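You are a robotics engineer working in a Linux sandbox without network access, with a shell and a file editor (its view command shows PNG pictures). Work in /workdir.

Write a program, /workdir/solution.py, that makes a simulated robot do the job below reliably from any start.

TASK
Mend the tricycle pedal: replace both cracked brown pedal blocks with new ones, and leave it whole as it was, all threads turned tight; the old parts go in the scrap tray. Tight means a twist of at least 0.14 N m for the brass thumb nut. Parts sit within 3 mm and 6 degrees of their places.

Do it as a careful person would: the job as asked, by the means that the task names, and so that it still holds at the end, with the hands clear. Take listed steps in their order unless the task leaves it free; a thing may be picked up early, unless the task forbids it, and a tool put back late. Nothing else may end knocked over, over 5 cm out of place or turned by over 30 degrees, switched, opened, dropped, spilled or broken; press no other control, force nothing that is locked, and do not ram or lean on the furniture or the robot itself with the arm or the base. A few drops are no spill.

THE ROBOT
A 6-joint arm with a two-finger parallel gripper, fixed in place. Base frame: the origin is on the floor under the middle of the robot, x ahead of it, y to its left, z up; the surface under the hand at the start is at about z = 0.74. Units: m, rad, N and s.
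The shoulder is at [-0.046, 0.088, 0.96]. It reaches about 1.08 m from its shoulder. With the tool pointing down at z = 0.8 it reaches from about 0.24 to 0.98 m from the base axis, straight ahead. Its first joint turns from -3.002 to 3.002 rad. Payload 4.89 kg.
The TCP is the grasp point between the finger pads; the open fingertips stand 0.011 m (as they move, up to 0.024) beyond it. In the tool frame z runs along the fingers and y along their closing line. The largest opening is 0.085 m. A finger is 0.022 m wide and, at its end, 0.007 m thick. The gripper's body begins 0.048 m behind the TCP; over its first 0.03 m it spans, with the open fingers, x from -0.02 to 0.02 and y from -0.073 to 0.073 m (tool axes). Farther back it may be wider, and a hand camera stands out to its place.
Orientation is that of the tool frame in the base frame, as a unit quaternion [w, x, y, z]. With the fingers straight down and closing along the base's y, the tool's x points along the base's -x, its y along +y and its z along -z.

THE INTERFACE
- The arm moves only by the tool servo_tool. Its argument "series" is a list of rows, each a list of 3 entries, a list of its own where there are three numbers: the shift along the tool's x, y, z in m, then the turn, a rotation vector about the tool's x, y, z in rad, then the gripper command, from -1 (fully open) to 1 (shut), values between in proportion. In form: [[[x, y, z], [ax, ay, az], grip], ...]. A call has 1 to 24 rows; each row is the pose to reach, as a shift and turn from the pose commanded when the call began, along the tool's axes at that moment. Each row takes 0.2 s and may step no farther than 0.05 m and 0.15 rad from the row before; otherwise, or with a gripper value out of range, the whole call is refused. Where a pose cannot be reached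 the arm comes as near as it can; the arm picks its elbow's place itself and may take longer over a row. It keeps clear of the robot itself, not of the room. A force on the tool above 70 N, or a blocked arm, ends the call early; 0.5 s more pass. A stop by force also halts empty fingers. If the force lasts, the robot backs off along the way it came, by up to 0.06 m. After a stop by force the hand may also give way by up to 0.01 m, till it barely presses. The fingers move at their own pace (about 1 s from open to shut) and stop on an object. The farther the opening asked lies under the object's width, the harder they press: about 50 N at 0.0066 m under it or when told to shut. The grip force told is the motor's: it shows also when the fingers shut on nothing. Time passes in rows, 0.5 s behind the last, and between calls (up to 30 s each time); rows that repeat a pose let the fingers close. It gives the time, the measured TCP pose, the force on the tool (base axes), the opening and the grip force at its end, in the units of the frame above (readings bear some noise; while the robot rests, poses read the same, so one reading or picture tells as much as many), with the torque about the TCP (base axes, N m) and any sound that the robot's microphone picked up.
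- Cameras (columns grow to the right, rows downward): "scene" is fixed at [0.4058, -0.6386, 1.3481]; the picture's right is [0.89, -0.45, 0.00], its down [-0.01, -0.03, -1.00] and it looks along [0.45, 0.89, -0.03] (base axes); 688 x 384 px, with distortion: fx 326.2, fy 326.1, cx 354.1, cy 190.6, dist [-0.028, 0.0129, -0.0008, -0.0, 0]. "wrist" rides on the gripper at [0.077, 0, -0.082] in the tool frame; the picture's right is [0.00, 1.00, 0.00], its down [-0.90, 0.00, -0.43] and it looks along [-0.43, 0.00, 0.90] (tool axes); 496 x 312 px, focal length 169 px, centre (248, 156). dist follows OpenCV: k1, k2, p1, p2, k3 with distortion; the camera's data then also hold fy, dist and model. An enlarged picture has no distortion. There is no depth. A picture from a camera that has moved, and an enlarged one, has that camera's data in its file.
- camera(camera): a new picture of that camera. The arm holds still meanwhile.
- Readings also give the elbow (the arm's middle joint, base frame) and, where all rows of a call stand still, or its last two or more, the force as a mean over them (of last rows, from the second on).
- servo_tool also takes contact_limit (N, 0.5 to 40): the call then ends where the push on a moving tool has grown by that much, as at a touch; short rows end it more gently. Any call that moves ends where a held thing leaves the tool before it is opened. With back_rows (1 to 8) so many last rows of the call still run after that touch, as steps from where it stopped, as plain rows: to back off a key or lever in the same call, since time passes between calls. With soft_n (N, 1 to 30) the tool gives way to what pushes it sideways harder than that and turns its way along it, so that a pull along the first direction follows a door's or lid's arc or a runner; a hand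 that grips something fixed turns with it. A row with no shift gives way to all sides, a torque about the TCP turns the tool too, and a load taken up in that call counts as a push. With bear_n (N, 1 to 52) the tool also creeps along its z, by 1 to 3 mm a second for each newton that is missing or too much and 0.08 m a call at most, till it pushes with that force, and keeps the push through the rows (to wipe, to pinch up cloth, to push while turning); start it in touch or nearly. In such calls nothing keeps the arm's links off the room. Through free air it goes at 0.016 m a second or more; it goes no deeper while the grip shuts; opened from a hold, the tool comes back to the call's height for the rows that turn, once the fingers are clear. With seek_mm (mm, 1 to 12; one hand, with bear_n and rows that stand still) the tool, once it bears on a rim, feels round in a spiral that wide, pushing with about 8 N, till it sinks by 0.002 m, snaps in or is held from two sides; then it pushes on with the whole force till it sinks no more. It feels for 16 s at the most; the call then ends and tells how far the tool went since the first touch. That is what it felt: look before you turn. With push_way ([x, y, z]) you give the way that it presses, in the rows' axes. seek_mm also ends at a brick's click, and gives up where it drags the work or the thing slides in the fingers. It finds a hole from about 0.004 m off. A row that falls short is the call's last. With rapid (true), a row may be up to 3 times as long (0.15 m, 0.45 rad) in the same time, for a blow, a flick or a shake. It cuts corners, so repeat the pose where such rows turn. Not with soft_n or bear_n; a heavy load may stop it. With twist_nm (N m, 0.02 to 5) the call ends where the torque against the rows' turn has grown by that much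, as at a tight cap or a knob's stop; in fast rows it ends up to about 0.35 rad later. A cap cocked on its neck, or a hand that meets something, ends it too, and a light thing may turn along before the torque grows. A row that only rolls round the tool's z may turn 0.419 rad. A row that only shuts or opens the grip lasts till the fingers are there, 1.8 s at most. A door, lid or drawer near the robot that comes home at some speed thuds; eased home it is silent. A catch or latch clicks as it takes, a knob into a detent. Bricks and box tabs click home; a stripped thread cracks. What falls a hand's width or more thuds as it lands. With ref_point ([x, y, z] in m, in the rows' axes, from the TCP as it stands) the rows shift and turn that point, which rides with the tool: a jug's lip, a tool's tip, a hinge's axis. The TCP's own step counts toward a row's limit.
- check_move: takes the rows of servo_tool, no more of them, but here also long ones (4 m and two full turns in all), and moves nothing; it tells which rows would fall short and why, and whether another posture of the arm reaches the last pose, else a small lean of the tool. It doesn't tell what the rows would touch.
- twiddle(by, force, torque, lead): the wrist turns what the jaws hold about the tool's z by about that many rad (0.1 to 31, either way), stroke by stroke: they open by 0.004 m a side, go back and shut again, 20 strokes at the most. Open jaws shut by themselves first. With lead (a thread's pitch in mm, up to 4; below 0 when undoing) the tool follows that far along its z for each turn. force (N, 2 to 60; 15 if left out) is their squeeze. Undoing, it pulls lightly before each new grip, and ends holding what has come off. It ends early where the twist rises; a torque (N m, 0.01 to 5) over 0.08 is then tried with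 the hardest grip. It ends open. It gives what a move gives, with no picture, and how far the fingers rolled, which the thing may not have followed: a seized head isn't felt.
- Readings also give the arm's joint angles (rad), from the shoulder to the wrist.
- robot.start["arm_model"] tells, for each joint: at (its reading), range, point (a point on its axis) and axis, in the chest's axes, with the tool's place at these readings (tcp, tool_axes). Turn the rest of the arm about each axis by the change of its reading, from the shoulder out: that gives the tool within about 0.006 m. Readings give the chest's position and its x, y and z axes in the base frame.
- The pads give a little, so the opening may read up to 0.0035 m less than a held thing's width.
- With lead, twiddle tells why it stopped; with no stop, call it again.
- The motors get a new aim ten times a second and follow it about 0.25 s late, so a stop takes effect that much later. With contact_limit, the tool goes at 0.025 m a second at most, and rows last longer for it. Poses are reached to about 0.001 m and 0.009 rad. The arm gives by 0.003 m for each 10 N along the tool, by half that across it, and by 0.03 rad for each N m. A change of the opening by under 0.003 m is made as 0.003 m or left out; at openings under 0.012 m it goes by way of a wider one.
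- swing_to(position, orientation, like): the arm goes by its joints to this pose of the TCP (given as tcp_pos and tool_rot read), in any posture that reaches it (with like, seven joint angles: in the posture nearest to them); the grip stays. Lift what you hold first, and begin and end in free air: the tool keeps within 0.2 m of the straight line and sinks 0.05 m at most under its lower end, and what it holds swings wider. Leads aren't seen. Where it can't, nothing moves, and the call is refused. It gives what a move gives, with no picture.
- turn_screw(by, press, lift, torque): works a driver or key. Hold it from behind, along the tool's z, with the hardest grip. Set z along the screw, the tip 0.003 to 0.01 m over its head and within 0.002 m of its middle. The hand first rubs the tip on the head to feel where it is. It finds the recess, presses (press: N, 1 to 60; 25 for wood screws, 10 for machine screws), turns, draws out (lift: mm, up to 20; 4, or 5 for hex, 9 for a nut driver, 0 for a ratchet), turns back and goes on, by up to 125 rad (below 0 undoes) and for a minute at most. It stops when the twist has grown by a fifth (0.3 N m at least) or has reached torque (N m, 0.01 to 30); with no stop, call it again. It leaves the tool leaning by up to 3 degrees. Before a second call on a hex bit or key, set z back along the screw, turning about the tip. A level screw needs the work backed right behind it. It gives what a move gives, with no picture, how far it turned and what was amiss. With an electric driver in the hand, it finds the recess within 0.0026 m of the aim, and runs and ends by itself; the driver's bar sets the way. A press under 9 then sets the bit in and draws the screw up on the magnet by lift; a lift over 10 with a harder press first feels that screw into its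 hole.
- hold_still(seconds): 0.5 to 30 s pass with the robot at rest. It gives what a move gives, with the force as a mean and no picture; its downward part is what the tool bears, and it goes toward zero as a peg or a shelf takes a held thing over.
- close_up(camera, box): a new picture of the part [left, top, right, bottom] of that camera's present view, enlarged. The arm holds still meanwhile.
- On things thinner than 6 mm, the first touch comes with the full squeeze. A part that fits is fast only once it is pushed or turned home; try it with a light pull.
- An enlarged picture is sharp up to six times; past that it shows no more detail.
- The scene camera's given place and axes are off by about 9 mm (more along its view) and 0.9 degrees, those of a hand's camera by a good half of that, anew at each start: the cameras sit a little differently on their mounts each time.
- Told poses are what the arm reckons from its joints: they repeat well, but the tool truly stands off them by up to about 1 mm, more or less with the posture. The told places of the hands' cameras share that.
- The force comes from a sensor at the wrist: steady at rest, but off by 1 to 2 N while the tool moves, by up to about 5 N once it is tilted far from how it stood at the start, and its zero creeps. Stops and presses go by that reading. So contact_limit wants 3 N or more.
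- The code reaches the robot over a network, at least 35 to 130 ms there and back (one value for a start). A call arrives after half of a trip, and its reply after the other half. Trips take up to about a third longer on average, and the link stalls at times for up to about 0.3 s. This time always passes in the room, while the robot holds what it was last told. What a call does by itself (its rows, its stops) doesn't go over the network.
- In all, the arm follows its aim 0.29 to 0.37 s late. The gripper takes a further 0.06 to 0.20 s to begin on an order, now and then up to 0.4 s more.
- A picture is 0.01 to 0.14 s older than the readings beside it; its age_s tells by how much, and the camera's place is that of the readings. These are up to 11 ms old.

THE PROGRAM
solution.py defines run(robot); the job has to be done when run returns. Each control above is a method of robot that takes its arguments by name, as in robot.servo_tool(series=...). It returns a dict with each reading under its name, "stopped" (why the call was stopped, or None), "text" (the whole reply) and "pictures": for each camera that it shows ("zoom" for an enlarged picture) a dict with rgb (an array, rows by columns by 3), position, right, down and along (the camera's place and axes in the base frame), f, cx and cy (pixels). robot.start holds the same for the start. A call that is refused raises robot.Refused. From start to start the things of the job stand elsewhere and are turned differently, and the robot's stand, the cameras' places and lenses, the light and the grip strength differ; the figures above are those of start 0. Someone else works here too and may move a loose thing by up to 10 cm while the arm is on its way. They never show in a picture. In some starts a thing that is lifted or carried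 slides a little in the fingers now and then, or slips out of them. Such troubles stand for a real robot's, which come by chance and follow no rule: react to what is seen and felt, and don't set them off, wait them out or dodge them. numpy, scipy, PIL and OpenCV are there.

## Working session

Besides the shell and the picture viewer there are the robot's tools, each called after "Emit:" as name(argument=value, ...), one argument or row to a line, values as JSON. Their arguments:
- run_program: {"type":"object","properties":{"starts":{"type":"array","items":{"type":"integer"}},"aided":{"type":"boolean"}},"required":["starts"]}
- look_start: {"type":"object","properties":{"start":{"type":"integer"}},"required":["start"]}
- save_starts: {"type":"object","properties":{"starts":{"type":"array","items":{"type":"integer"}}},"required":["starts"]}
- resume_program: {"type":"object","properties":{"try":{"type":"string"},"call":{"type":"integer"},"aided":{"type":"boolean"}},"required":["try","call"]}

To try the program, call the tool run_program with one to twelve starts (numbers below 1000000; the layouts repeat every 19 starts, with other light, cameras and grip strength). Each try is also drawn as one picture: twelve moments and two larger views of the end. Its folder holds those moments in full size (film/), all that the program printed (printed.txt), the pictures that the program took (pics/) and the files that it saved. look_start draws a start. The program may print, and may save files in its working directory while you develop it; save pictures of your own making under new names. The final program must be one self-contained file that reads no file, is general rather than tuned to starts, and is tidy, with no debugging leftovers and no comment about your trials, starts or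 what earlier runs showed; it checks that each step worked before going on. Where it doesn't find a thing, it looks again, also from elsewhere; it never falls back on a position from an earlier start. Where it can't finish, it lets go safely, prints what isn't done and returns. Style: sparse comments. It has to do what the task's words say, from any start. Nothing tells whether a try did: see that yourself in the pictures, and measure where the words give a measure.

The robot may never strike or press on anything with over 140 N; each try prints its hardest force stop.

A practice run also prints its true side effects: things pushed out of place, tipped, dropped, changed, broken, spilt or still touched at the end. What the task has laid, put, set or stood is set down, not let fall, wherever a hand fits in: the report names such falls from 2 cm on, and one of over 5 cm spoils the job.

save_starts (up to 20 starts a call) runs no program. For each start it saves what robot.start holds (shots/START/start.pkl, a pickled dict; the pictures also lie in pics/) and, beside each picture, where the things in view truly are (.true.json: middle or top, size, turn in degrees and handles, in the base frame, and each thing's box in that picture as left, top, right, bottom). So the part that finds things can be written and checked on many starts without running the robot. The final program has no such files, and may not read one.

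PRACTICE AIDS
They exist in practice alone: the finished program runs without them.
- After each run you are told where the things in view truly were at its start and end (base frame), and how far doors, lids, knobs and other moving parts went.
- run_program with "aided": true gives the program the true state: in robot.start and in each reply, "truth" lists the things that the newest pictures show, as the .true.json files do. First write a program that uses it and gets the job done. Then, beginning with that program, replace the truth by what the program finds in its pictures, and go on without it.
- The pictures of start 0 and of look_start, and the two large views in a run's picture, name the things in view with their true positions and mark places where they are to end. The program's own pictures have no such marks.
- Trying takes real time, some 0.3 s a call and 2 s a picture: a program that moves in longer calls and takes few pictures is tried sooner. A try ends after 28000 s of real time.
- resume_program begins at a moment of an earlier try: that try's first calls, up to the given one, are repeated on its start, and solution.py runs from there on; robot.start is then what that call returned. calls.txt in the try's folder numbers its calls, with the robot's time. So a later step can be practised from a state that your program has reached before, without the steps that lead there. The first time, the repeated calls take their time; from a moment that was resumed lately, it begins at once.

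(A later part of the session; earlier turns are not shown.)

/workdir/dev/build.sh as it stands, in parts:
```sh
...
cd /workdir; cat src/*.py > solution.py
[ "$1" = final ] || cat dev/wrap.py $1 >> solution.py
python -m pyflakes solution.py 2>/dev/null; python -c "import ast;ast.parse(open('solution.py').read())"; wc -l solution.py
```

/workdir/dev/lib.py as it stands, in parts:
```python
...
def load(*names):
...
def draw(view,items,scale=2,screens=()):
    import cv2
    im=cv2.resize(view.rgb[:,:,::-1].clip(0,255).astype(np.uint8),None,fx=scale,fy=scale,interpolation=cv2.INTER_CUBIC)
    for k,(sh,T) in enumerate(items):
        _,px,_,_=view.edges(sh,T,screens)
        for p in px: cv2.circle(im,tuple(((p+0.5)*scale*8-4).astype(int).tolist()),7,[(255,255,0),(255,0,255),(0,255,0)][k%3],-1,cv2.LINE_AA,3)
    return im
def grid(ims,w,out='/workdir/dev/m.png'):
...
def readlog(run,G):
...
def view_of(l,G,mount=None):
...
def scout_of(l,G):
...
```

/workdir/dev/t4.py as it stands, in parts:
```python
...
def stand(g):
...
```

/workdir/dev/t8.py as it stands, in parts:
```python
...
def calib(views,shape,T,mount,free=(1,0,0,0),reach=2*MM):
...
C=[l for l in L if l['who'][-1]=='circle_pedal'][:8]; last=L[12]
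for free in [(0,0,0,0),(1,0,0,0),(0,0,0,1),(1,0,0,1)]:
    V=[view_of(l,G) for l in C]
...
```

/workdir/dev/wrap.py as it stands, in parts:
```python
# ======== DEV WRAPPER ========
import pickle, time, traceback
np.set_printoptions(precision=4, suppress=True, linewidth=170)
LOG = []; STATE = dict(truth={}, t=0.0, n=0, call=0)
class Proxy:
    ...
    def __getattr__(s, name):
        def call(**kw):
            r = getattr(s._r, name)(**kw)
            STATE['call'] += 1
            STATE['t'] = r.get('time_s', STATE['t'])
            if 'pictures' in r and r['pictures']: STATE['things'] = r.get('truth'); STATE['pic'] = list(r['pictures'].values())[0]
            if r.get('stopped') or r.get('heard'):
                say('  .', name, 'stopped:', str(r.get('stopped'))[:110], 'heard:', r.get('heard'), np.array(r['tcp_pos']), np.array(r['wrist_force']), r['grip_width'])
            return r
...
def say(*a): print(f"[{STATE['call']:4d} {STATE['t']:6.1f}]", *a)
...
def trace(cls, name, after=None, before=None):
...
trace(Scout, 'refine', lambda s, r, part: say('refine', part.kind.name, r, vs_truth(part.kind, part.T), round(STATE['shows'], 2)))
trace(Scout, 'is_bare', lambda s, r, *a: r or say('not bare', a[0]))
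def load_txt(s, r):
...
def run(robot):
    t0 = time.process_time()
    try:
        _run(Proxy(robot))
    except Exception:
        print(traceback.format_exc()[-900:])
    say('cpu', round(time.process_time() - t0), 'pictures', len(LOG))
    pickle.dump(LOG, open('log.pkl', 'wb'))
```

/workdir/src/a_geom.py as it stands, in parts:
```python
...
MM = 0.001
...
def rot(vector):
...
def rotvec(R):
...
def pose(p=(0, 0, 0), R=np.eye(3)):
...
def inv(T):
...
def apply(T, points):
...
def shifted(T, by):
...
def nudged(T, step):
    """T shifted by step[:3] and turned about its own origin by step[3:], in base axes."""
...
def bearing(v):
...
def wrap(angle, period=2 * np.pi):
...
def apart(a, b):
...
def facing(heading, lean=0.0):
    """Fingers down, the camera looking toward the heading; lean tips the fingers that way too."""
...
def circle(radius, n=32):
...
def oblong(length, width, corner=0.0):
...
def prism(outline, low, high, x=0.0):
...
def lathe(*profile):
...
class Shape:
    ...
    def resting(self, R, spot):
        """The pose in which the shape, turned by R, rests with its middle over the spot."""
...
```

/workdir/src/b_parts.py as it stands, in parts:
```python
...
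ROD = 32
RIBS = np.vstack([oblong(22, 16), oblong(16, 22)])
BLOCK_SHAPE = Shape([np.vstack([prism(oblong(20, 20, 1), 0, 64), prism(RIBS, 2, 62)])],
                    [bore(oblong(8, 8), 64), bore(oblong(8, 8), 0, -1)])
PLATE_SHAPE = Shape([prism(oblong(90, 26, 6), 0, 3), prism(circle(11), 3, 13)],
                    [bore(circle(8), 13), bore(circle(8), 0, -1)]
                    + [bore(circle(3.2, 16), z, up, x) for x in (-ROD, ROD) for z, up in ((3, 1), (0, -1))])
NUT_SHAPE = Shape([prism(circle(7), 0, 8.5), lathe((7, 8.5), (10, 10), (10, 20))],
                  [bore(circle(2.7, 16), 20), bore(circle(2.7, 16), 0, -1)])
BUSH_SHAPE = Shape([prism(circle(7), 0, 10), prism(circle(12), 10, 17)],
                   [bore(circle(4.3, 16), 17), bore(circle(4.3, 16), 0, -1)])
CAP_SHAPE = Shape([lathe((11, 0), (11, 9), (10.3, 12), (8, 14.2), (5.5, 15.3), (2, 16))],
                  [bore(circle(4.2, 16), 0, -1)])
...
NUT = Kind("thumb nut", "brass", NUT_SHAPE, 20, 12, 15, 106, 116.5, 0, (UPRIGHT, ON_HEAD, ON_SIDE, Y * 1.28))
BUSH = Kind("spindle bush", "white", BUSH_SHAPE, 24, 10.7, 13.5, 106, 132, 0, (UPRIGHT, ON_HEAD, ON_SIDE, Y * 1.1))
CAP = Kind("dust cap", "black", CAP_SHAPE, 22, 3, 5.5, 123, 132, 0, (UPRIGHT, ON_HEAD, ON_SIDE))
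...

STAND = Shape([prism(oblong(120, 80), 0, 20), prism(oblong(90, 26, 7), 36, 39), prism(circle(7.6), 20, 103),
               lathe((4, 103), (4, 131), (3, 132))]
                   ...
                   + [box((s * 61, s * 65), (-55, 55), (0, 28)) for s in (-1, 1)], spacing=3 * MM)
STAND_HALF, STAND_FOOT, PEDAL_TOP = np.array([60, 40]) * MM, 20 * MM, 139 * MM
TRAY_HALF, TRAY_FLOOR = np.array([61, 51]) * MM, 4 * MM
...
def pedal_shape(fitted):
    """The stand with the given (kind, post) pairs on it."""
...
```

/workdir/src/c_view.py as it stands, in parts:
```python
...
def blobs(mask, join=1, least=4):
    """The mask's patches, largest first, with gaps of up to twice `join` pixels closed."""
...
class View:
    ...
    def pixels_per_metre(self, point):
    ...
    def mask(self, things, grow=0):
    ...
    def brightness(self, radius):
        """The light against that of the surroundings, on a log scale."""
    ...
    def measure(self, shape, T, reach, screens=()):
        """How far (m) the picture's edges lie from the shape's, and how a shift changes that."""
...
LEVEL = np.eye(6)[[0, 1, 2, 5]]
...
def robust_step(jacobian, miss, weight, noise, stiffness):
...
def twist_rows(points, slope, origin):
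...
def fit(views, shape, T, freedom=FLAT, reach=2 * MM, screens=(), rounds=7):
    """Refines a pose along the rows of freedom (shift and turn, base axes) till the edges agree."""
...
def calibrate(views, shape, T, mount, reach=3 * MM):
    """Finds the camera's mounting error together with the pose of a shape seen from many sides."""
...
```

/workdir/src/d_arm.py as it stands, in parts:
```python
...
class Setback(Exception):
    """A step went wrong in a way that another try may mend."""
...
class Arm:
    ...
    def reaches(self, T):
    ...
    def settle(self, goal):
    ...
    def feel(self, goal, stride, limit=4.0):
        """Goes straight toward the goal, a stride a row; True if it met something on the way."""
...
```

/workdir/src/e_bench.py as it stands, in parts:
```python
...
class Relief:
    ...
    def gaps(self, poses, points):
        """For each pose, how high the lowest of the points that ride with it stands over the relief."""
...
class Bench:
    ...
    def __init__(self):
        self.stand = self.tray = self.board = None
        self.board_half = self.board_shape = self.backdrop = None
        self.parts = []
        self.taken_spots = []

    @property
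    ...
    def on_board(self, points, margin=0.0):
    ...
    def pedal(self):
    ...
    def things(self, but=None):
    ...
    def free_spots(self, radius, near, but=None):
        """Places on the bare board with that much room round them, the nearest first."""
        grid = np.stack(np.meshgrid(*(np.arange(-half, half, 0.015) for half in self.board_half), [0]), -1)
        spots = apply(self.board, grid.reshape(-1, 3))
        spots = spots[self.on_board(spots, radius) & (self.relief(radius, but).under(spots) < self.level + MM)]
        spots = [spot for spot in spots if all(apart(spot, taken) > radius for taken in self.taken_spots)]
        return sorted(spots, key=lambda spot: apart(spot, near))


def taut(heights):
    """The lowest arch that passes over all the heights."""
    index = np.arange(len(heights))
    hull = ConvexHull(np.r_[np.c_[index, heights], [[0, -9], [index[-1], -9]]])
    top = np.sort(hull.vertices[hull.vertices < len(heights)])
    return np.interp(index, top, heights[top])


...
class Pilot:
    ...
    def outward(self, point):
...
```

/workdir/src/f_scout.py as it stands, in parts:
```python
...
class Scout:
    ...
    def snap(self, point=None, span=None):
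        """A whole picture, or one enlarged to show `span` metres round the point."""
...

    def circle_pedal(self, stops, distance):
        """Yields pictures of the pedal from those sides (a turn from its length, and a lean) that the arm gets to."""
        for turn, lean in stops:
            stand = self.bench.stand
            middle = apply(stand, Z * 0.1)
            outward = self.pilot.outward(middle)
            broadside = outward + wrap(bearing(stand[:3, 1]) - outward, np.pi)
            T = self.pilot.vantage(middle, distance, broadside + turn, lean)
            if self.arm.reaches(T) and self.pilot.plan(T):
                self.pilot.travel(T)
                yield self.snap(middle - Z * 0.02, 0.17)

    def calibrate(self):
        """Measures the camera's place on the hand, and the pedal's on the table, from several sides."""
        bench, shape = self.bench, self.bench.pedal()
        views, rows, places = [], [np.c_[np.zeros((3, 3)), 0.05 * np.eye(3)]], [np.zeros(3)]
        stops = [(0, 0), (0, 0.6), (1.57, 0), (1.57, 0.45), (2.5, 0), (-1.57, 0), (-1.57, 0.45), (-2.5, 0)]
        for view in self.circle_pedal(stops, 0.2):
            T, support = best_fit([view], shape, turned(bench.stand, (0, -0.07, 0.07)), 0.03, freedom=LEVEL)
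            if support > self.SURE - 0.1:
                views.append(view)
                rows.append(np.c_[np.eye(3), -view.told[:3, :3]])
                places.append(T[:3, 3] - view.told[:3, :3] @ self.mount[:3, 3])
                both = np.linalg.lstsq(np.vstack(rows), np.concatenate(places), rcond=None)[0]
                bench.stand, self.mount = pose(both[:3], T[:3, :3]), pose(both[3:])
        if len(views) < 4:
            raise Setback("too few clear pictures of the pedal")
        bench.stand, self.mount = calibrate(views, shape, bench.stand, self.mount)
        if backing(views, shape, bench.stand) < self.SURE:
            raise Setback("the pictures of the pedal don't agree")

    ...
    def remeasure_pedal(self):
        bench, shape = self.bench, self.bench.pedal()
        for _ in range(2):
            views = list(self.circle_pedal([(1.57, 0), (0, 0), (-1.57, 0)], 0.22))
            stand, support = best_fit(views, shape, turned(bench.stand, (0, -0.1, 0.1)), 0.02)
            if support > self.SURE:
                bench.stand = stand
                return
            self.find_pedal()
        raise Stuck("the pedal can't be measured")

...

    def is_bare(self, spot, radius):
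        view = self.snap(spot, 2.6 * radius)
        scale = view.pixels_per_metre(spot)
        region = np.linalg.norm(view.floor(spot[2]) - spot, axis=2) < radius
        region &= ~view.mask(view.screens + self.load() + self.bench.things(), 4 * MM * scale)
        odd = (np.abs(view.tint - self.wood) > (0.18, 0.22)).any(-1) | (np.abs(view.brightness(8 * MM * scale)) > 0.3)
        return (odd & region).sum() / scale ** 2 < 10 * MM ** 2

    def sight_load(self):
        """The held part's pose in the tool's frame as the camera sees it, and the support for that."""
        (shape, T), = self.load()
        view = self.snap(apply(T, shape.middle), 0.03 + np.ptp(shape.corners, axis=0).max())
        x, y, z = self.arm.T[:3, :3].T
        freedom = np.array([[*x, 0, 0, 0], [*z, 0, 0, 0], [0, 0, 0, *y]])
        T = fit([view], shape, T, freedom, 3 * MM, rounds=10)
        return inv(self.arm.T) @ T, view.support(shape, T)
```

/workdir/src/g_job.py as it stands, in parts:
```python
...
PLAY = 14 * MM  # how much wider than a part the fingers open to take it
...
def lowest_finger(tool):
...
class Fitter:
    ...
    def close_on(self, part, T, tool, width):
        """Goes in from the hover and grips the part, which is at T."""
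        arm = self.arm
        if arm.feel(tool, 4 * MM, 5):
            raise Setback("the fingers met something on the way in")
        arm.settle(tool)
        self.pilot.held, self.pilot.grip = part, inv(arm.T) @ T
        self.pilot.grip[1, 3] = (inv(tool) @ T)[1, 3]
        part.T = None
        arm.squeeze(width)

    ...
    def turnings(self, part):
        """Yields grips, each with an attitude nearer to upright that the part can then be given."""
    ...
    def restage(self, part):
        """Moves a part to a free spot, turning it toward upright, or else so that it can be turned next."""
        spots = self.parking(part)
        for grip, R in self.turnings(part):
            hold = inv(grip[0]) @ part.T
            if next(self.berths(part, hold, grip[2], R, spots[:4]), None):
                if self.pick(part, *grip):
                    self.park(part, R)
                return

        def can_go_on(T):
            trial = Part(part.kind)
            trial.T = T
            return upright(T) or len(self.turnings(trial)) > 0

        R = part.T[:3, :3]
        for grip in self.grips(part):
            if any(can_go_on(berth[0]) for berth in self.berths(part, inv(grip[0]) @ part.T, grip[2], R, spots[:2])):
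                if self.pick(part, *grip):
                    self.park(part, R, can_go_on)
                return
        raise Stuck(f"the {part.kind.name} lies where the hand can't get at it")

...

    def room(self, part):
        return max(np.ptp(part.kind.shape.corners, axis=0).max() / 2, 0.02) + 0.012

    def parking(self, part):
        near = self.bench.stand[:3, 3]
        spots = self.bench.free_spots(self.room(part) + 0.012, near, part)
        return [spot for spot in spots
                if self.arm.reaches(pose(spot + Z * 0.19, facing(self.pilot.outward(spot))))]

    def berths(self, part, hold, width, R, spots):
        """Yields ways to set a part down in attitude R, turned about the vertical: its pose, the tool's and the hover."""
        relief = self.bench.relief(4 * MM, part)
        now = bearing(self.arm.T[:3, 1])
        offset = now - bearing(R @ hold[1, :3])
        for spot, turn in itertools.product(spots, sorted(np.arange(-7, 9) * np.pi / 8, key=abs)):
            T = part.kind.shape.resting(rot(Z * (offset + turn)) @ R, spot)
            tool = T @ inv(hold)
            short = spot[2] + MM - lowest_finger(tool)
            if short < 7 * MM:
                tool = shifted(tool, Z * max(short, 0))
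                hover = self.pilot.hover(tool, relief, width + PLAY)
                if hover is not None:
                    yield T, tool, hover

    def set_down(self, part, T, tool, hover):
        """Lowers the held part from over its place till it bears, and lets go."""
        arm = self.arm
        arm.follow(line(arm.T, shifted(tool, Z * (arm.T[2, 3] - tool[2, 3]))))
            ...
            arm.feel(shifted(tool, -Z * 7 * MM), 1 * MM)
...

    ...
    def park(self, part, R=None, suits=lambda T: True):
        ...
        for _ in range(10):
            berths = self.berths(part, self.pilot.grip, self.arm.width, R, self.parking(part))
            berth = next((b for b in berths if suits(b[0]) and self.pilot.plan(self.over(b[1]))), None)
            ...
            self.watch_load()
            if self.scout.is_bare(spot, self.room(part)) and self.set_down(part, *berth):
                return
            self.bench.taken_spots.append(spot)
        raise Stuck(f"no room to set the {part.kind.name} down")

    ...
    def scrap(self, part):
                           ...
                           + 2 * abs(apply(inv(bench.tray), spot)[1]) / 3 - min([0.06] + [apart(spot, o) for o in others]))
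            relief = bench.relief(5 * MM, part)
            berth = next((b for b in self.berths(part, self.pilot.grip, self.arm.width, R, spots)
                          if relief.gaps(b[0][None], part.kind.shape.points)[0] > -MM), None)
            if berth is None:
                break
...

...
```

```bash
cd /workdir/dev; cat > t9.py <<'E'
exec(open('t8.py').read().split("L=readlog")[0])
ims=[]
for run in ('017_start1','017_start6'):
    L=readlog(run,G); last=L[-1]; C=[l for l in L if l['who'][-1] in('circle_pedal','_run')]
    for free in [(0,0,0,0),(1,0,0,0),(1,0,0,1),(1,1,1,1)]:
        V=[view_of(l,G) for l in C]
        T,M,k,size,r=calib(V,last['bench'].pedal(),last['stand'],last['mount'],free)
        print(free,T[:3,3],(M[:3,3]*1000).round(1),np.degrees(rotvec(M[:3,:3])).round(2),'k',round(k,4),size,'rms',round(r*1000,3))
        if free==(1,0,0,0): keep=V,T
V,T=keep
grid([draw(V[i],[(pedal_shape(last['bench'].pedal and tuple((p.kind,p.post) for p in last['bench'].parts)),T)],2) for i in (11,8,-1,-3)],2)
E
sed -i 's/,7,\[(255,255,0)/,5,[(255,255,0)/' lib.py; python t9.py
```

```text
(0, 0, 0, 0) [ 0.4499 -0.6149  0.7498] [-0.8 -0.2  8.8] [0.25 0.05 0.05] k 0.0 [ 0.  0. -0.] rms 0.404
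(1, 0, 0, 0) [ 0.4499 -0.6149  0.7499] [-0.8  0.2  6.7] [0.38 0.05 0.06] k 0.0111 [ 0.  0. -0.] rms 0.399
(1, 0, 0, 1) [ 0.4499 -0.6149  0.7536] [-0.8 -1.1  9.7] [-0.03  0.04  0.06] k -0.0062 [ 0.     -0.     -0.0372] rms 0.391
(1, 1, 1, 1) [ 0.4499 -0.6149  0.7512] [-0.9 -0.8 12.2] [0.07 0.06 0.06] k -0.0128 [ 0.0041 -0.0217 -0.0165] rms 0.382
(0, 0, 0, 0) [0.6145 0.2499 0.7494] [2.1 4.9 1.7] [0.42 0.17 0.44] k 0.0 [ 0. -0. -0.] rms 0.403
(1, 0, 0, 0) [0.6145 0.2499 0.7494] [ 2.2  5.4 -0.9] [0.58 0.15 0.44] k 0.0137 [ 0. -0. -0.] rms 0.397
(1, 0, 0, 1) [0.6145 0.2499 0.7534] [2.1 4.2 2.1] [0.2  0.16 0.44] k -0.0028 [ 0.     -0.     -0.0388] rms 0.385
(1, 1, 1, 1) [0.6144 0.2499 0.753 ] [2.2 4.2 2.3] [0.17 0.17 0.41] k -0.0028 [-0.0007 -0.0281 -0.0352] rms 0.346
```

View /workdir/dev/m.png

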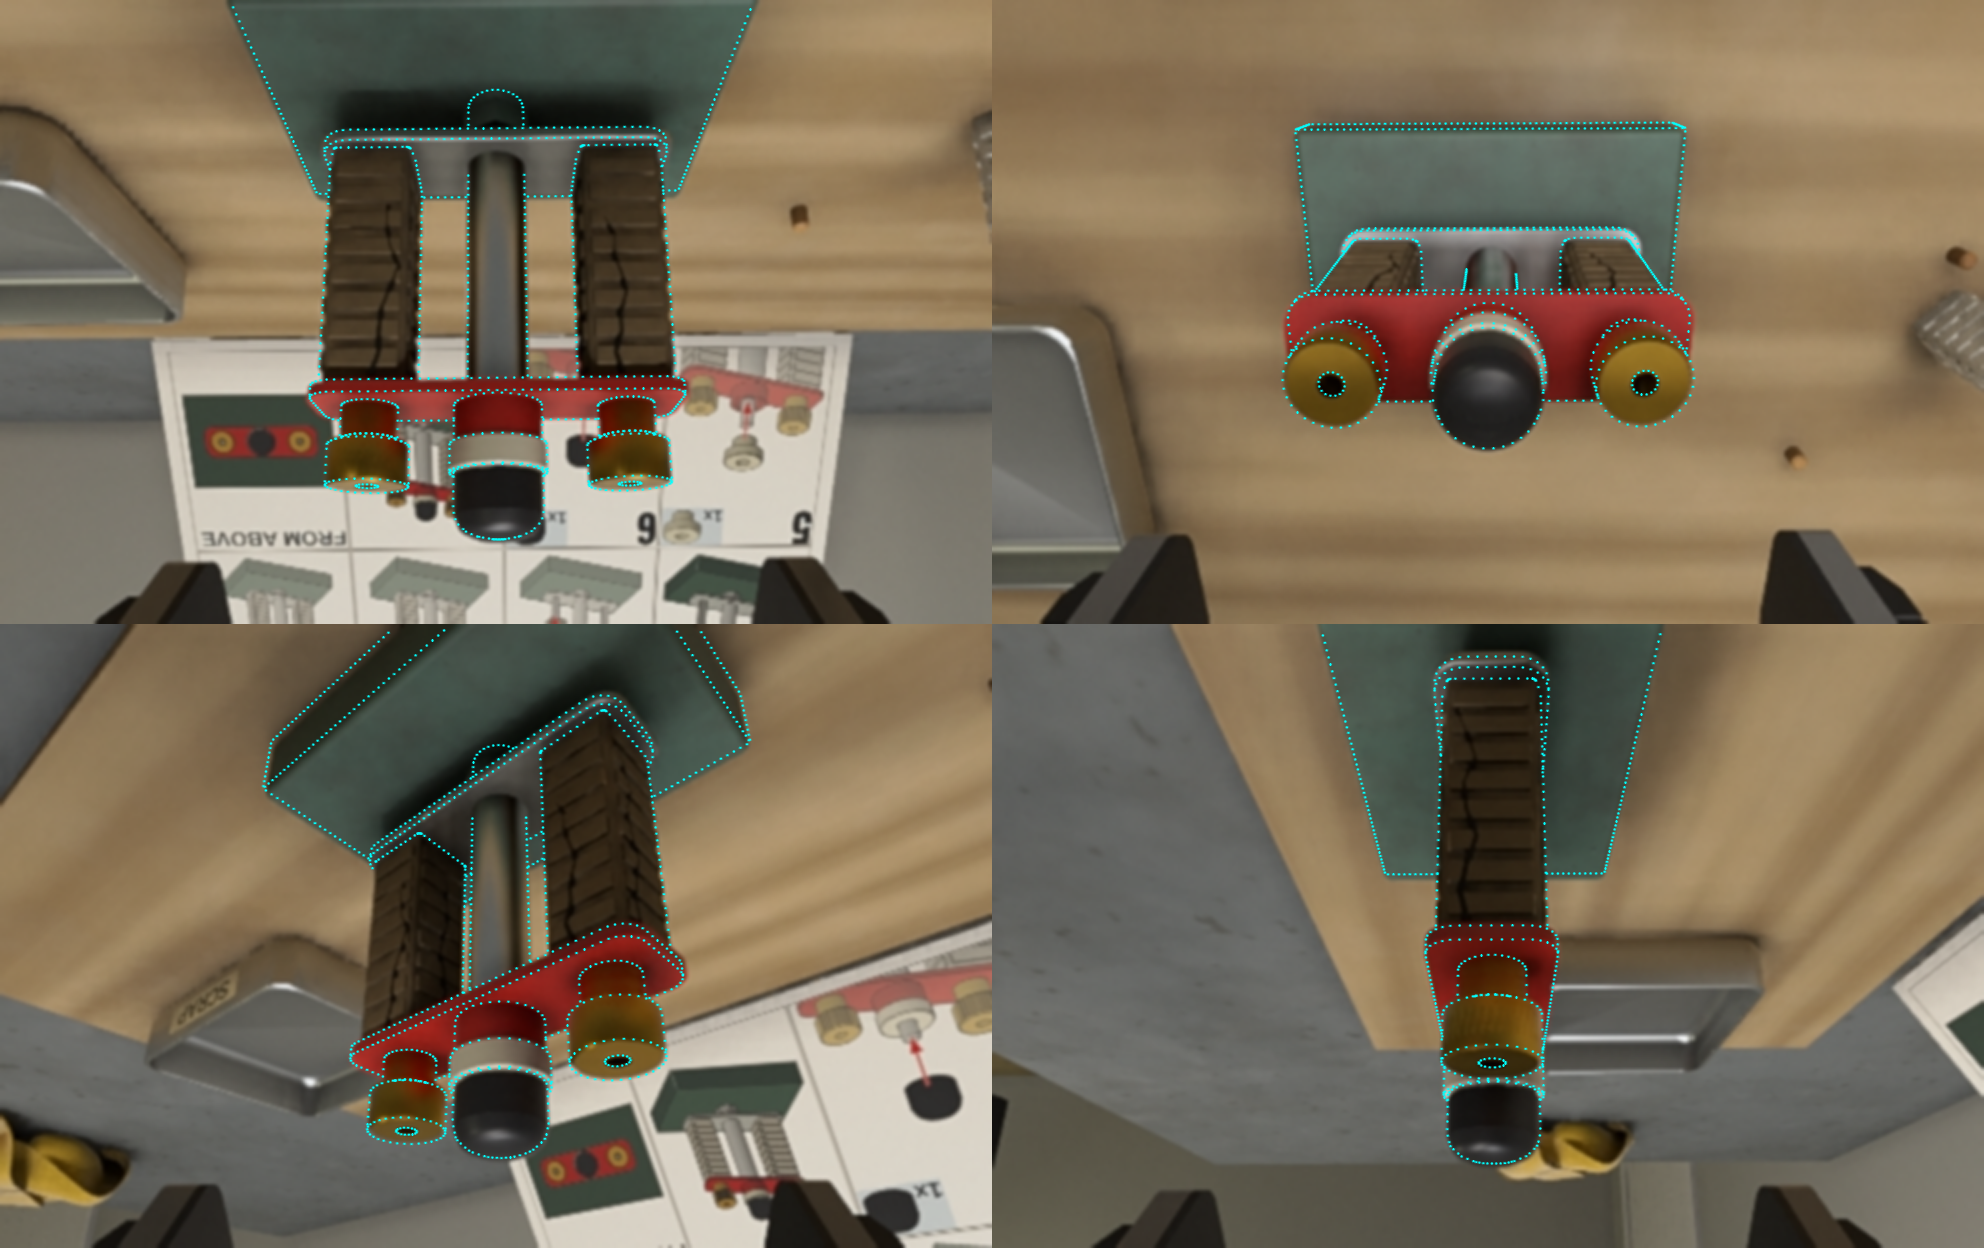

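```bash
cd /workdir/dev; cat > t10.py <<'E'
from lib import *
G=load(); globals().update(G)
def fields(p):
    x,y,z=(p/MM).T; o=np.zeros_like(x); ax,ay=np.abs(x),np.abs(y)
    up=np.c_[o,o,o+1]; rc=np.hypot(x,y); cx=x-32*np.sign(x); rn=np.hypot(cx,y)
    radc=np.c_[x,y,o]/(rc[:,None]+1e-9); radn=np.c_[cx,y,o]/(rn[:,None]+1e-9)
    base=(z<30)&(rc>30); low=(z>35)&(z<39.5)&((ay>12)|(ax>43.5)|(rn>13.5))&(rc>10); top=(z>102.9)&(z<106.1)&((ay>12)|(ax>43.5)|(rn>13.9))&(rc>12.1)
    nut=(z>106.1)&(rn<10.5); mid=(z>106.1)&(rc<13); blk=(z>39.6)&(z<102)&(rn<15)&(rn>9)
    sx=np.c_[np.sign(x)*(ax>36),o,o]; sy=np.c_[o,np.sign(y),o]
    F={'base z':base[:,None]*up*(z/20)[:,None],'base x':base[:,None]*sx,'base y':base[:,None]*sy,
       'low z':low[:,None]*up,'low x':low[:,None]*sx,'low y':low[:,None]*sy,'top x':top[:,None]*sx,'top y':top[:,None]*sy,'top z':top[:,None]*up,
       'head r':(nut&(rn>9))[:,None]*radn,'stem r':(nut&(rn<7.5)&(rn>6))[:,None]*radn,'bore r':(nut&(rn<3))[:,None]*radn,
       'collar r':(mid&(z<115.9))[:,None]*radc,'flange r':(mid&(rc>11.5))[:,None]*radc,'cap r':(mid&(z>123.1))[:,None]*radc,'cap z':(mid&(z>131))[:,None]*up,
       'block r':blk[:,None]*radn,'sleeve r':((rc<8)&(z>40)&(z<102))[:,None]*radc}
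    return list(F),np.stack(list(F.values()),1)
for run in ('017_start1','017_start6'):
  for usef in (0,1):
    L=readlog(run,G); last=L[-1]; views=[view_of(l,G) for l in L if l['who'][-1] in('circle_pedal','_run')]
    shape=last['bench'].pedal(); base=shape.points.copy(); names,F=fields(base); par=np.zeros(len(names))
    from scipy.spatial import cKDTree
    T,mount,k=last['stand'],last['mount'],0; f0=[v.f for v in views]
    st=np.r_[[0.01]*3,1e-5,[0.01]*3,[1e-5]*3,1e-6 if usef else 1e9,[0.1]*len(names)]
    hides=shape.hides
    for span in np.geomspace(3*MM,0.5*MM,14):
        J,M,W=[],[],[]; tree=cKDTree(shape.points)
        shape.hides=lambda pts,eye:hides(base[tree.query(pts)[1]],eye)
        for v,f in zip(views,f0):
            v.eye=v.told@mount; v.f=f*(1+k)
            p,miss,sl,w=v.measure(shape,T,span)
            lp=apply(inv(v.eye),p); ls=sl@v.eye[:3,:3]; i=tree.query(apply(inv(T),p))[1]
            J.append(np.c_[twist_rows(p,sl,T[:3,3])@LEVEL.T,-twist_rows(lp,ls,0),(lp[:,:2]*ls[:,:2]).sum(1),np.einsum('nkd,nd->nk',F[i],sl@T[:3,:3])]); M.append(miss); W.append(w)
        J,M,W=np.vstack(J),np.concatenate(M),np.concatenate(W)
        s=robust_step(J,M,W,0.7*span,st)
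        T,mount,k=nudged(T,s[:4]@LEVEL),mount@pose(s[4:7],rot(s[7:10])),k+s[10]; par+=s[11:]; shape.points=base+np.einsum('nkd,k->nd',F,par)
    shape.points=base; shape.hides=hides
    print(T[:3,3],(mount[:3,3]*1000).round(1),np.degrees(rotvec(mount[:3,:3])).round(2),'k',round(k,4),'rms',np.sqrt((W*np.minimum(M**2,(0.6*MM)**2)).sum()/W.sum()).round(6))
    print('  ',', '.join(f'{n} {p*1000:+.2f}' for n,p in zip(names,par)))
E
python t10.py
```

```text
[ 0.4498 -0.6149  0.7497] [-0.8 -1.   8.7] [0.05 0.05 0.07] k -0.0 rms 0.000347
   base z +3.28, base x -0.54, base y -0.27, low z +0.10, low x +0.79, low y -0.16, top x +0.91, top y -0.04, top z -0.12, head r -0.66, stem r -0.07, bore r -0.04, collar r -0.15, flange r -1.06, cap r -0.23, cap z +0.80, block r -0.27, sleeve r +0.01
[ 0.4498 -0.6149  0.7497] [-0.8 -0.9  8.4] [0.06 0.05 0.07] k 0.0013 rms 0.000347
   base z +3.25, base x -0.55, base y -0.28, low z +0.08, low x +0.79, low y -0.16, top x +0.92, top y -0.04, top z -0.13, head r -0.66, stem r -0.07, bore r -0.04, collar r -0.15, flange r -1.06, cap r -0.23, cap z +0.81, block r -0.27, sleeve r +0.01
[0.6145 0.2499 0.7492] [2.1 4.1 1.6] [0.22 0.16 0.42] k 0.0 rms 0.000337
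   base z +3.23, base x -0.44, base y -0.26, low z +0.78, low x +0.80, low y -0.19, top x +0.92, top y -0.03, top z -0.09, head r -0.70, stem r -0.11, bore r -0.02, collar r -0.19, flange r -1.07, cap r -0.25, cap z +0.78, block r -0.25, sleeve r +0.07
[0.6145 0.2499 0.7492] [2.1 4.1 1.3] [0.23 0.16 0.42] k 0.0018 rms 0.000336
   base z +3.25, base x -0.48, base y -0.29, low z +0.76, low x +0.79, low y -0.20, top x +0.92, top y -0.03, top z -0.10, head r -0.69, stem r -0.12, bore r -0.02, collar r -0.19, flange r -1.07, cap r -0.25, cap z +0.78, block r -0.25, sleeve r +0.07
```

```bash
cd /workdir; python - <<'E'
s=open('src/b_parts.py').read()
s=s.replace("RIBS = np.vstack([oblong(22, 16), oblong(16, 22)])","RIBS = np.vstack([oblong(21.6, 15.6), oblong(15.6, 21.6)])")
s=s.replace("prism(oblong(20, 20, 1), 0, 64)","prism(oblong(19.6, 19.6, 1), 0, 64)")
s=s.replace("prism(oblong(90, 26, 6), 0, 3), prism(circle(11), 3, 13)","prism(oblong(91.8, 26, 6), 0, 3), prism(circle(10.8), 3, 13)")
s=s.replace("prism(circle(7), 0, 8.5), lathe((7, 8.5), (10, 10), (10, 20))","prism(circle(6.9), 0, 8.5), lathe((6.9, 8.5), (9.3, 10), (9.3, 20))")
s=s.replace("prism(circle(12), 10, 17)","prism(circle(11), 10, 17)")
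s=s.replace("lathe((11, 0), (11, 9), (10.3, 12), (8, 14.2), (5.5, 15.3), (2, 16))","lathe((10.75, 0), (10.75, 9.6), (10.1, 12.7), (7.8, 14.9), (5.3, 15.8), (2, 16.2))")
s=s.replace("prism(oblong(120, 80), 0, 20), prism(oblong(90, 26, 7), 36, 39), prism(circle(7.6), 20, 103)","prism(oblong(119, 79.4), 0, 23.3), prism(oblong(91.6, 25.7, 7), 36.4, 39.4), prism(circle(7.6), 39, 103)")
s=s.replace("np.array([60, 40]) * MM, 20 * MM, 139 * MM","np.array([60, 40]) * MM, 24 * MM, 139 * MM")
s=s.replace('BUSH_SHAPE, 24, 10.7','BUSH_SHAPE, 23, 10.7')
open('src/b_parts.py','w').write(s)
E
cd dev; sed -i 's/for free in \[(0,0,0,0),(1,0,0,0),(0,0,0,1),(1,0,0,1)\]/for free in [(0,0,0,0),(1,0,0,0)]/' t8.py; python t8.py 016; python t10.py;  cat > t11.py <<'E'
from lib import *
G=load(); globals().update(G)
L=readlog('016',G)
C=[l for l in L if l['who'][-1]=='circle_pedal'][:8]; last=L[12]
T0,M=calibrate([view_of(l,G) for l in C],last['bench'].pedal(),last['stand'],last['mount'])
ims=[]
for l in L:
    if l['who'][-1]=='sight_load':
        v=view_of(l,G,M); (sh,P),=scout_of(l,G).load(); P=shifted(P,Z*(0.749-last['stand'][2,3]))
        ims.append(draw(v,[(sh,P)],1.3))
    if l['who'][-1]=='identify':
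        v=view_of(l,G,M); t=[t for t in l['truth'] if 'new' in t['name']]
        it=[(BLOCK_SHAPE,fit([v],BLOCK_SHAPE,pose([*q['centre'][:2],T0[2,3]],rot(Z*np.radians(q['yaw']))))) for q in t]
        ims.append(draw(v,it,1.3))
grid(ims,3)
E
python t11.py
```

```text
(0, 0, 0, 0) [ 0.4498 -0.6149  0.75  ] [-0.9 -0.4  8.5] [0.15 0.03 0.1 ] k 0.0 [ 0.  0. -0.] rms 0.342
    [ 0.   0.  -0.6]    [ 2.8 -0.  -4.1]    [ 1.4 -0.  -0.7]    [ 1.2  0.  -1.4]    [-1.  -0.   0.7]
(1, 0, 0, 0) [ 0.4498 -0.6149  0.7499] [-0.9 -0.2  6.2] [0.23 0.04 0.1 ] k 0.0119 [ 0. -0. -0.] rms 0.34
    [ 0.3  0.  -1.5]    [ 2.9  0.  -4.8]    [ 1.7 -0.  -1.6]    [ 1.6  0.  -2.4]    [-0.8  0.  -0. ]
[ 0.4499 -0.6149  0.7495] [-0.8 -1.   8.8] [0.04 0.05 0.07] k -0.0 rms 0.00035
   base z +0.08, base x -0.05, base y +0.01, low z -0.12, low x -0.03, low y +0.00, top x +0.00, top y -0.05, top z -0.01, head r +0.04, stem r +0.04, bore r -0.03, collar r +0.33, flange r +0.00, cap r -0.01, cap z +0.27, block r -0.02, sleeve r +0.00
[ 0.4499 -0.6149  0.7495] [-0.8 -1.   8.6] [0.05 0.05 0.07] k 0.0011 rms 0.00035
   base z +0.06, base x -0.05, base y +0.00, low z -0.14, low x -0.04, low y -0.01, top x +0.00, top y -0.05, top z -0.01, head r +0.04, stem r +0.04, bore r -0.03, collar r +0.33, flange r +0.00, cap r -0.01, cap z +0.28, block r -0.02, sleeve r +0.00
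[0.6145 0.2499 0.7491] [2.1 4.  1.7] [0.21 0.17 0.42] k -0.0 rms 0.00034
   base z +0.07, base x +0.01, base y +0.01, low z +0.47, low x -0.04, low y -0.02, top x +0.01, top y -0.03, top z -0.01, head r -0.00, stem r +0.02, bore r -0.02, collar r +0.27, flange r +0.00, cap r -0.03, cap z +0.20, block r +0.01, sleeve r +0.07
[0.6145 0.2499 0.7491] [2.1 4.1 1.5] [0.22 0.16 0.42] k 0.0014 rms 0.00034
   base z +0.09, base x -0.01, base y -0.01, low z +0.48, low x -0.04, low y -0.02, top x +0.01, top y -0.03, top z -0.01, head r +0.00, stem r +0.02, bore r -0.02, collar r +0.27, flange r +0.00, cap r -0.03, cap z +0.21, block r +0.01, sleeve r +0.07
```

View /workdir/dev/m.png

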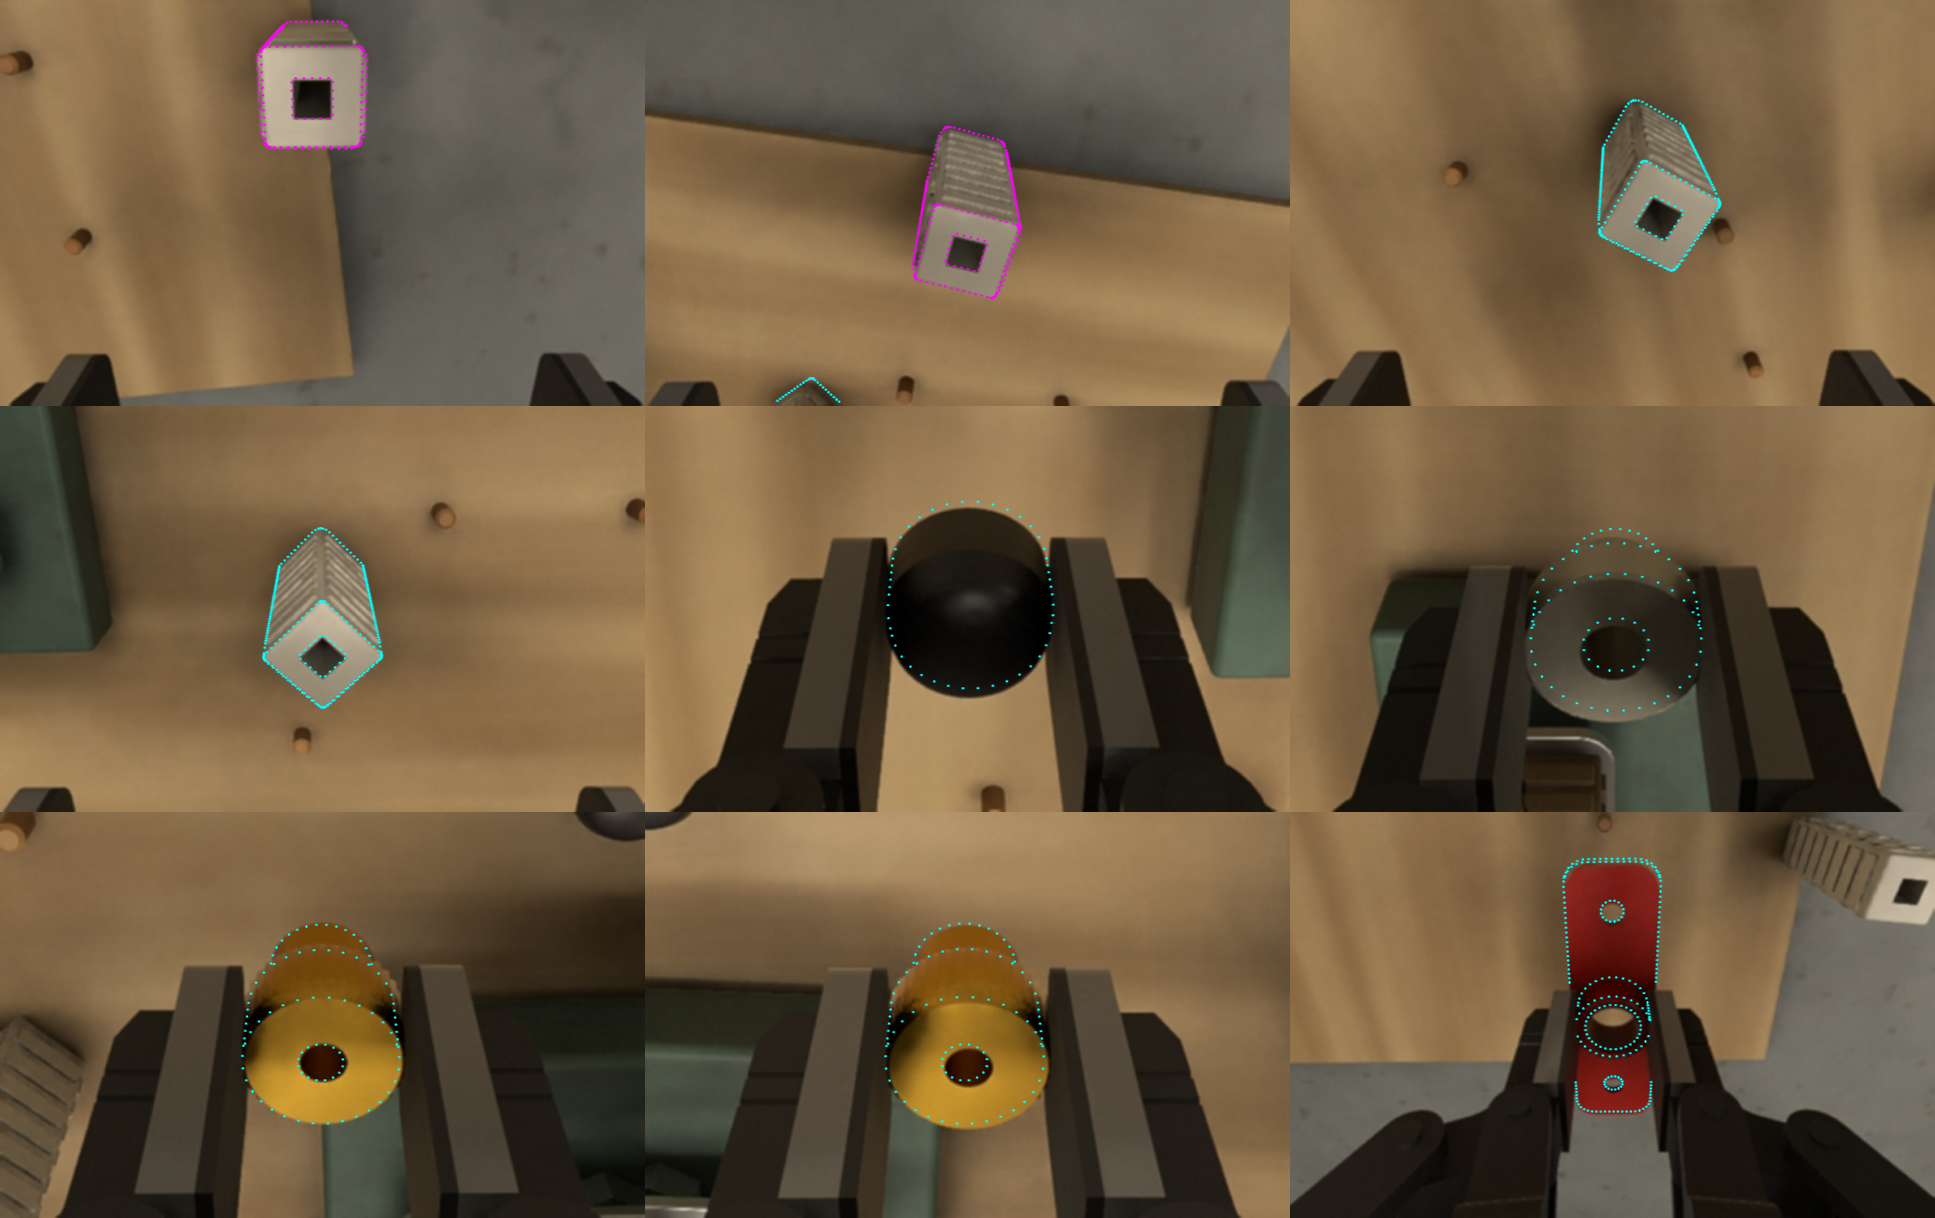

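```bash
cd /workdir; python - <<'E'
def sub(f,a,b,n=1):
    s=open(f).read(); assert a in s,(f,a); open(f,'w').write(s.replace(a,b) if n==0 else s.replace(a,b,n))
B='src/b_parts.py'; E_='src/e_bench.py'; F='src/f_scout.py'; J='src/g_job.py'
sub(B,"prism(circle(11), 10, 17)","prism(circle(11.2), 10, 17)")
sub(B,"prism(circle(10.8), 3, 13)","prism(circle(11), 3, 13)")
sub(F,"def circle_pedal(self, stops, distance):","def circle_pedal(self, stops):")
sub(F,'''Yields pictures of the pedal from those sides (a turn from its length, and a lean) that the arm gets to."""
        for turn, lean in stops:''','''Yields pictures of the pedal from the stops (turn, lean, distance) that the arm gets to."""
        for turn, lean, distance in stops:''')
sub(F,'''        stops = [(0, 0), (0, 0.6), (1.57, 0), (1.57, 0.45), (2.5, 0), (-1.57, 0), (-1.57, 0.45), (-2.5, 0)]
        for view in self.circle_pedal(stops, 0.2):''','''        stops = [(0, 0, 0.32), (0, 0, 0.2), (0, 0.6, 0.2), (1.57, 0, 0.3), (1.57, 0, 0.19), (2.5, 0, 0.19),
                 (-1.57, 0, 0.19), (-1.57, 0.45, 0.2), (-1.57, 0, 0.3), (-2.5, 0, 0.19)]
        for view in self.circle_pedal(stops):''')
sub(F,"self.circle_pedal([(1.57, 0), (0, 0), (-1.57, 0)], 0.22)","self.circle_pedal([(turn, 0, 0.21) for turn in (1.57, 0, -1.57)])")
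s=open(F).read(); a=s.index("    def is_bare"); b=s.index("    def sight_load")
s=s[:a]+'''    def note_clutter(self, spot):
        """Notes whatever unknown thing the board bears round the spot."""
        view = self.snap(spot, 0.12)
        scale, floor = view.pixels_per_metre(spot), view.floor(spot[2])
        odd = (np.abs(view.tint - self.wood) > (0.18, 0.22)).any(-1) | (np.abs(view.brightness(8 * MM * scale)) > 0.3)
        odd &= self.bench.on_board(floor, 4 * MM) & (np.linalg.norm(floor - spot, axis=2) < 0.065)
        odd &= ~view.mask(view.screens + self.load() + self.bench.things(), 5 * MM * scale)
        for patch in blobs(odd, MM * scale, 10 * (MM * scale) ** 2):
            self.bench.clutter = np.vstack([self.bench.clutter, floor[patch][::20]])

'''+s[b:]
open(F,'w').write(s)
sub(E_,"        self.taken_spots = []\n","        self.clutter = np.zeros((0, 3))\n")
sub(E_,'''        spots = [spot for spot in spots if all(apart(spot, taken) > radius for taken in self.taken_spots)]
        return sorted(spots, key=lambda spot: apart(spot, near))
''','''        return sorted(spots, key=lambda spot: apart(spot, near))

    def is_clear(self, shape, T):
        """Whether a part at T, and the fingers round it, would be on the board and off its clutter."""
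        outline = apply(T, shape.points[::4])
        if not self.on_board(outline, 12 * MM).all():
            return False
        reach = np.linalg.norm(outline[:, None, :2] - self.clutter[:, :2], axis=2)
        return reach.min(initial=1) > 16 * MM
''')
s=open(J).read(); a=s.index("    def room(self"); b=s.index("    def set_down")
s=s[:a]+'''    def parking(self, part):
        spots = self.bench.free_spots(0.04, self.bench.stand[:3, 3], part)
        return [spot for spot in spots if self.arm.reaches(pose(spot + Z * 0.19, facing(self.pilot.outward(spot))))]

    def berths(self, part, hold, width, R, spots, gap=24 * MM):
        """Yields ways to set a part down in attitude R, turned about the vertical: its pose, the tool's and the hover."""
        shape = part.kind.shape
        relief, roomy = self.bench.relief(4 * MM, part), self.bench.relief(gap, part)
        offset = bearing(self.arm.T[:3, 1]) - bearing(R @ hold[1, :3])
        for spot, turn in itertools.product(spots, sorted(np.arange(-7, 9) * np.pi / 8, key=abs)):
            T = shape.resting(rot(Z * (offset + turn)) @ R, spot)
            tool = T @ inv(hold)
            short = spot[2] + MM - lowest_finger(tool)
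            if short < 7 * MM and roomy.gaps(T[None], shape.points)[0] > -MM:
                tool = shifted(tool, Z * max(short, 0))
                hover = self.pilot.hover(tool, relief, width + PLAY)
                if hover is not None:
                    yield T, tool, hover

    def board_berths(self, part, hold, width, R):
        berths = self.berths(part, hold, width, R, self.parking(part)[:60])
        return (berth for berth in berths if self.bench.is_clear(part.kind.shape, berth[0]))

'''+s[b:]
s=s.replace('''        spots = self.parking(part)
        for grip, R in self.turnings(part):
            hold = inv(grip[0]) @ part.T
            if next(self.berths(part, hold, grip[2], R, spots[:4]), None):''','''        for grip, R in self.turnings(part):
            if next(self.board_berths(part, inv(grip[0]) @ part.T, grip[2], R), None):''')
s=s.replace('''            if any(can_go_on(berth[0]) for berth in self.berths(part, inv(grip[0]) @ part.T, grip[2], R, spots[:2])):''','''            berths = self.board_berths(part, inv(grip[0]) @ part.T, grip[2], R)
            if any(can_go_on(berth[0]) for berth in itertools.islice(berths, 30)):''')
s=s.replace("berths = self.berths(part, self.pilot.grip, self.arm.width, R, self.parking(part))","berths = self.board_berths(part, self.pilot.grip, self.arm.width, R)")
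s=s.replace('''            if self.scout.is_bare(spot, self.room(part)) and self.set_down(part, *berth):
                return
            self.bench.taken_spots.append(spot)
''','''            self.scout.note_clutter(spot)
            if self.bench.is_clear(part.kind.shape, berth[0]):
                if self.set_down(part, *berth):
                    return
                self.bench.clutter = np.vstack([self.bench.clutter, spot])
''')
s=s.replace('''            relief = bench.relief(5 * MM, part)
            berth = next((b for b in self.berths(part, self.pilot.grip, self.arm.width, R, spots)
                          if relief.gaps(b[0][None], part.kind.shape.points)[0] > -MM), None)
''','''            berth = next(self.berths(part, self.pilot.grip, self.arm.width, R, spots, 6 * MM), None)
''')
s=s.replace('''        if arm.feel(tool, 4 * MM, 5):
            raise Setback("the fingers met something on the way in")
        arm.settle(tool)''','''        if not arm.feel(tool, 4 * MM, 5):
            arm.settle(tool)
        elif arm.T[2, 3] > tool[2, 3] + 2.5 * MM:
            raise Setback("the fingers met something on the way in")''')
open(J,'w').write(s)
W='dev/wrap.py'
sub(W,"trace(Scout, 'is_bare', lambda s, r, *a: r or say('not bare', a[0]))","trace(Scout, 'note_clutter', lambda s, r, *a: len(s.bench.clutter) != STATE.get('cl', 0) and (say('clutter', len(s.bench.clutter), s.bench.clutter[-1]), STATE.update(cl=len(s.bench.clutter))))")
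sub(W,"if r.get('stopped') or r.get('heard'):","if (r.get('stopped') and 'as was asked' not in r['stopped']) or r.get('heard'):")
sub(W,"[:110]","[:200]")
sub(W,"    pickle.dump(LOG","    sys.stdout = OUT; open('trace.txt', 'w').write(BUF.getvalue())\n    print('\\n'.join(l[:170] for l in BUF.getvalue().split('\\n') if l and (l[0] != '[' or 'cpu' in l))[-700:])\n    pickle.dump(LOG")
sub(W,"    t0 = time.process_time()\n","    t0 = time.process_time()\n    OUT, BUF = sys.stdout, io.StringIO(); sys.stdout = BUF\n")
sub(W,"import pickle, time","import io, sys, pickle, time")
E
cat > dev/ed.py <<'E'
B='/workdir/src/b_parts.py'; A='/workdir/src/a_geom.py'; C='/workdir/src/c_view.py'; D='/workdir/src/d_arm.py'; E_='/workdir/src/e_bench.py'; F='/workdir/src/f_scout.py'; J='/workdir/src/g_job.py'; W='/workdir/dev/wrap.py'
def sub(f,a,b,n=1):
    s=open(f).read(); assert a in s,(f,a); open(f,'w').write(s.replace(a,b) if n==0 else s.replace(a,b,n))
def between(f,a,b,new):
    s=open(f).read(); i=s.index(a); j=s.index(b,i+1) if b else len(s); open(f,'w').write(s[:i]+new+s[j:])
E
dev/build.sh
```

```text
1634 solution.py
```

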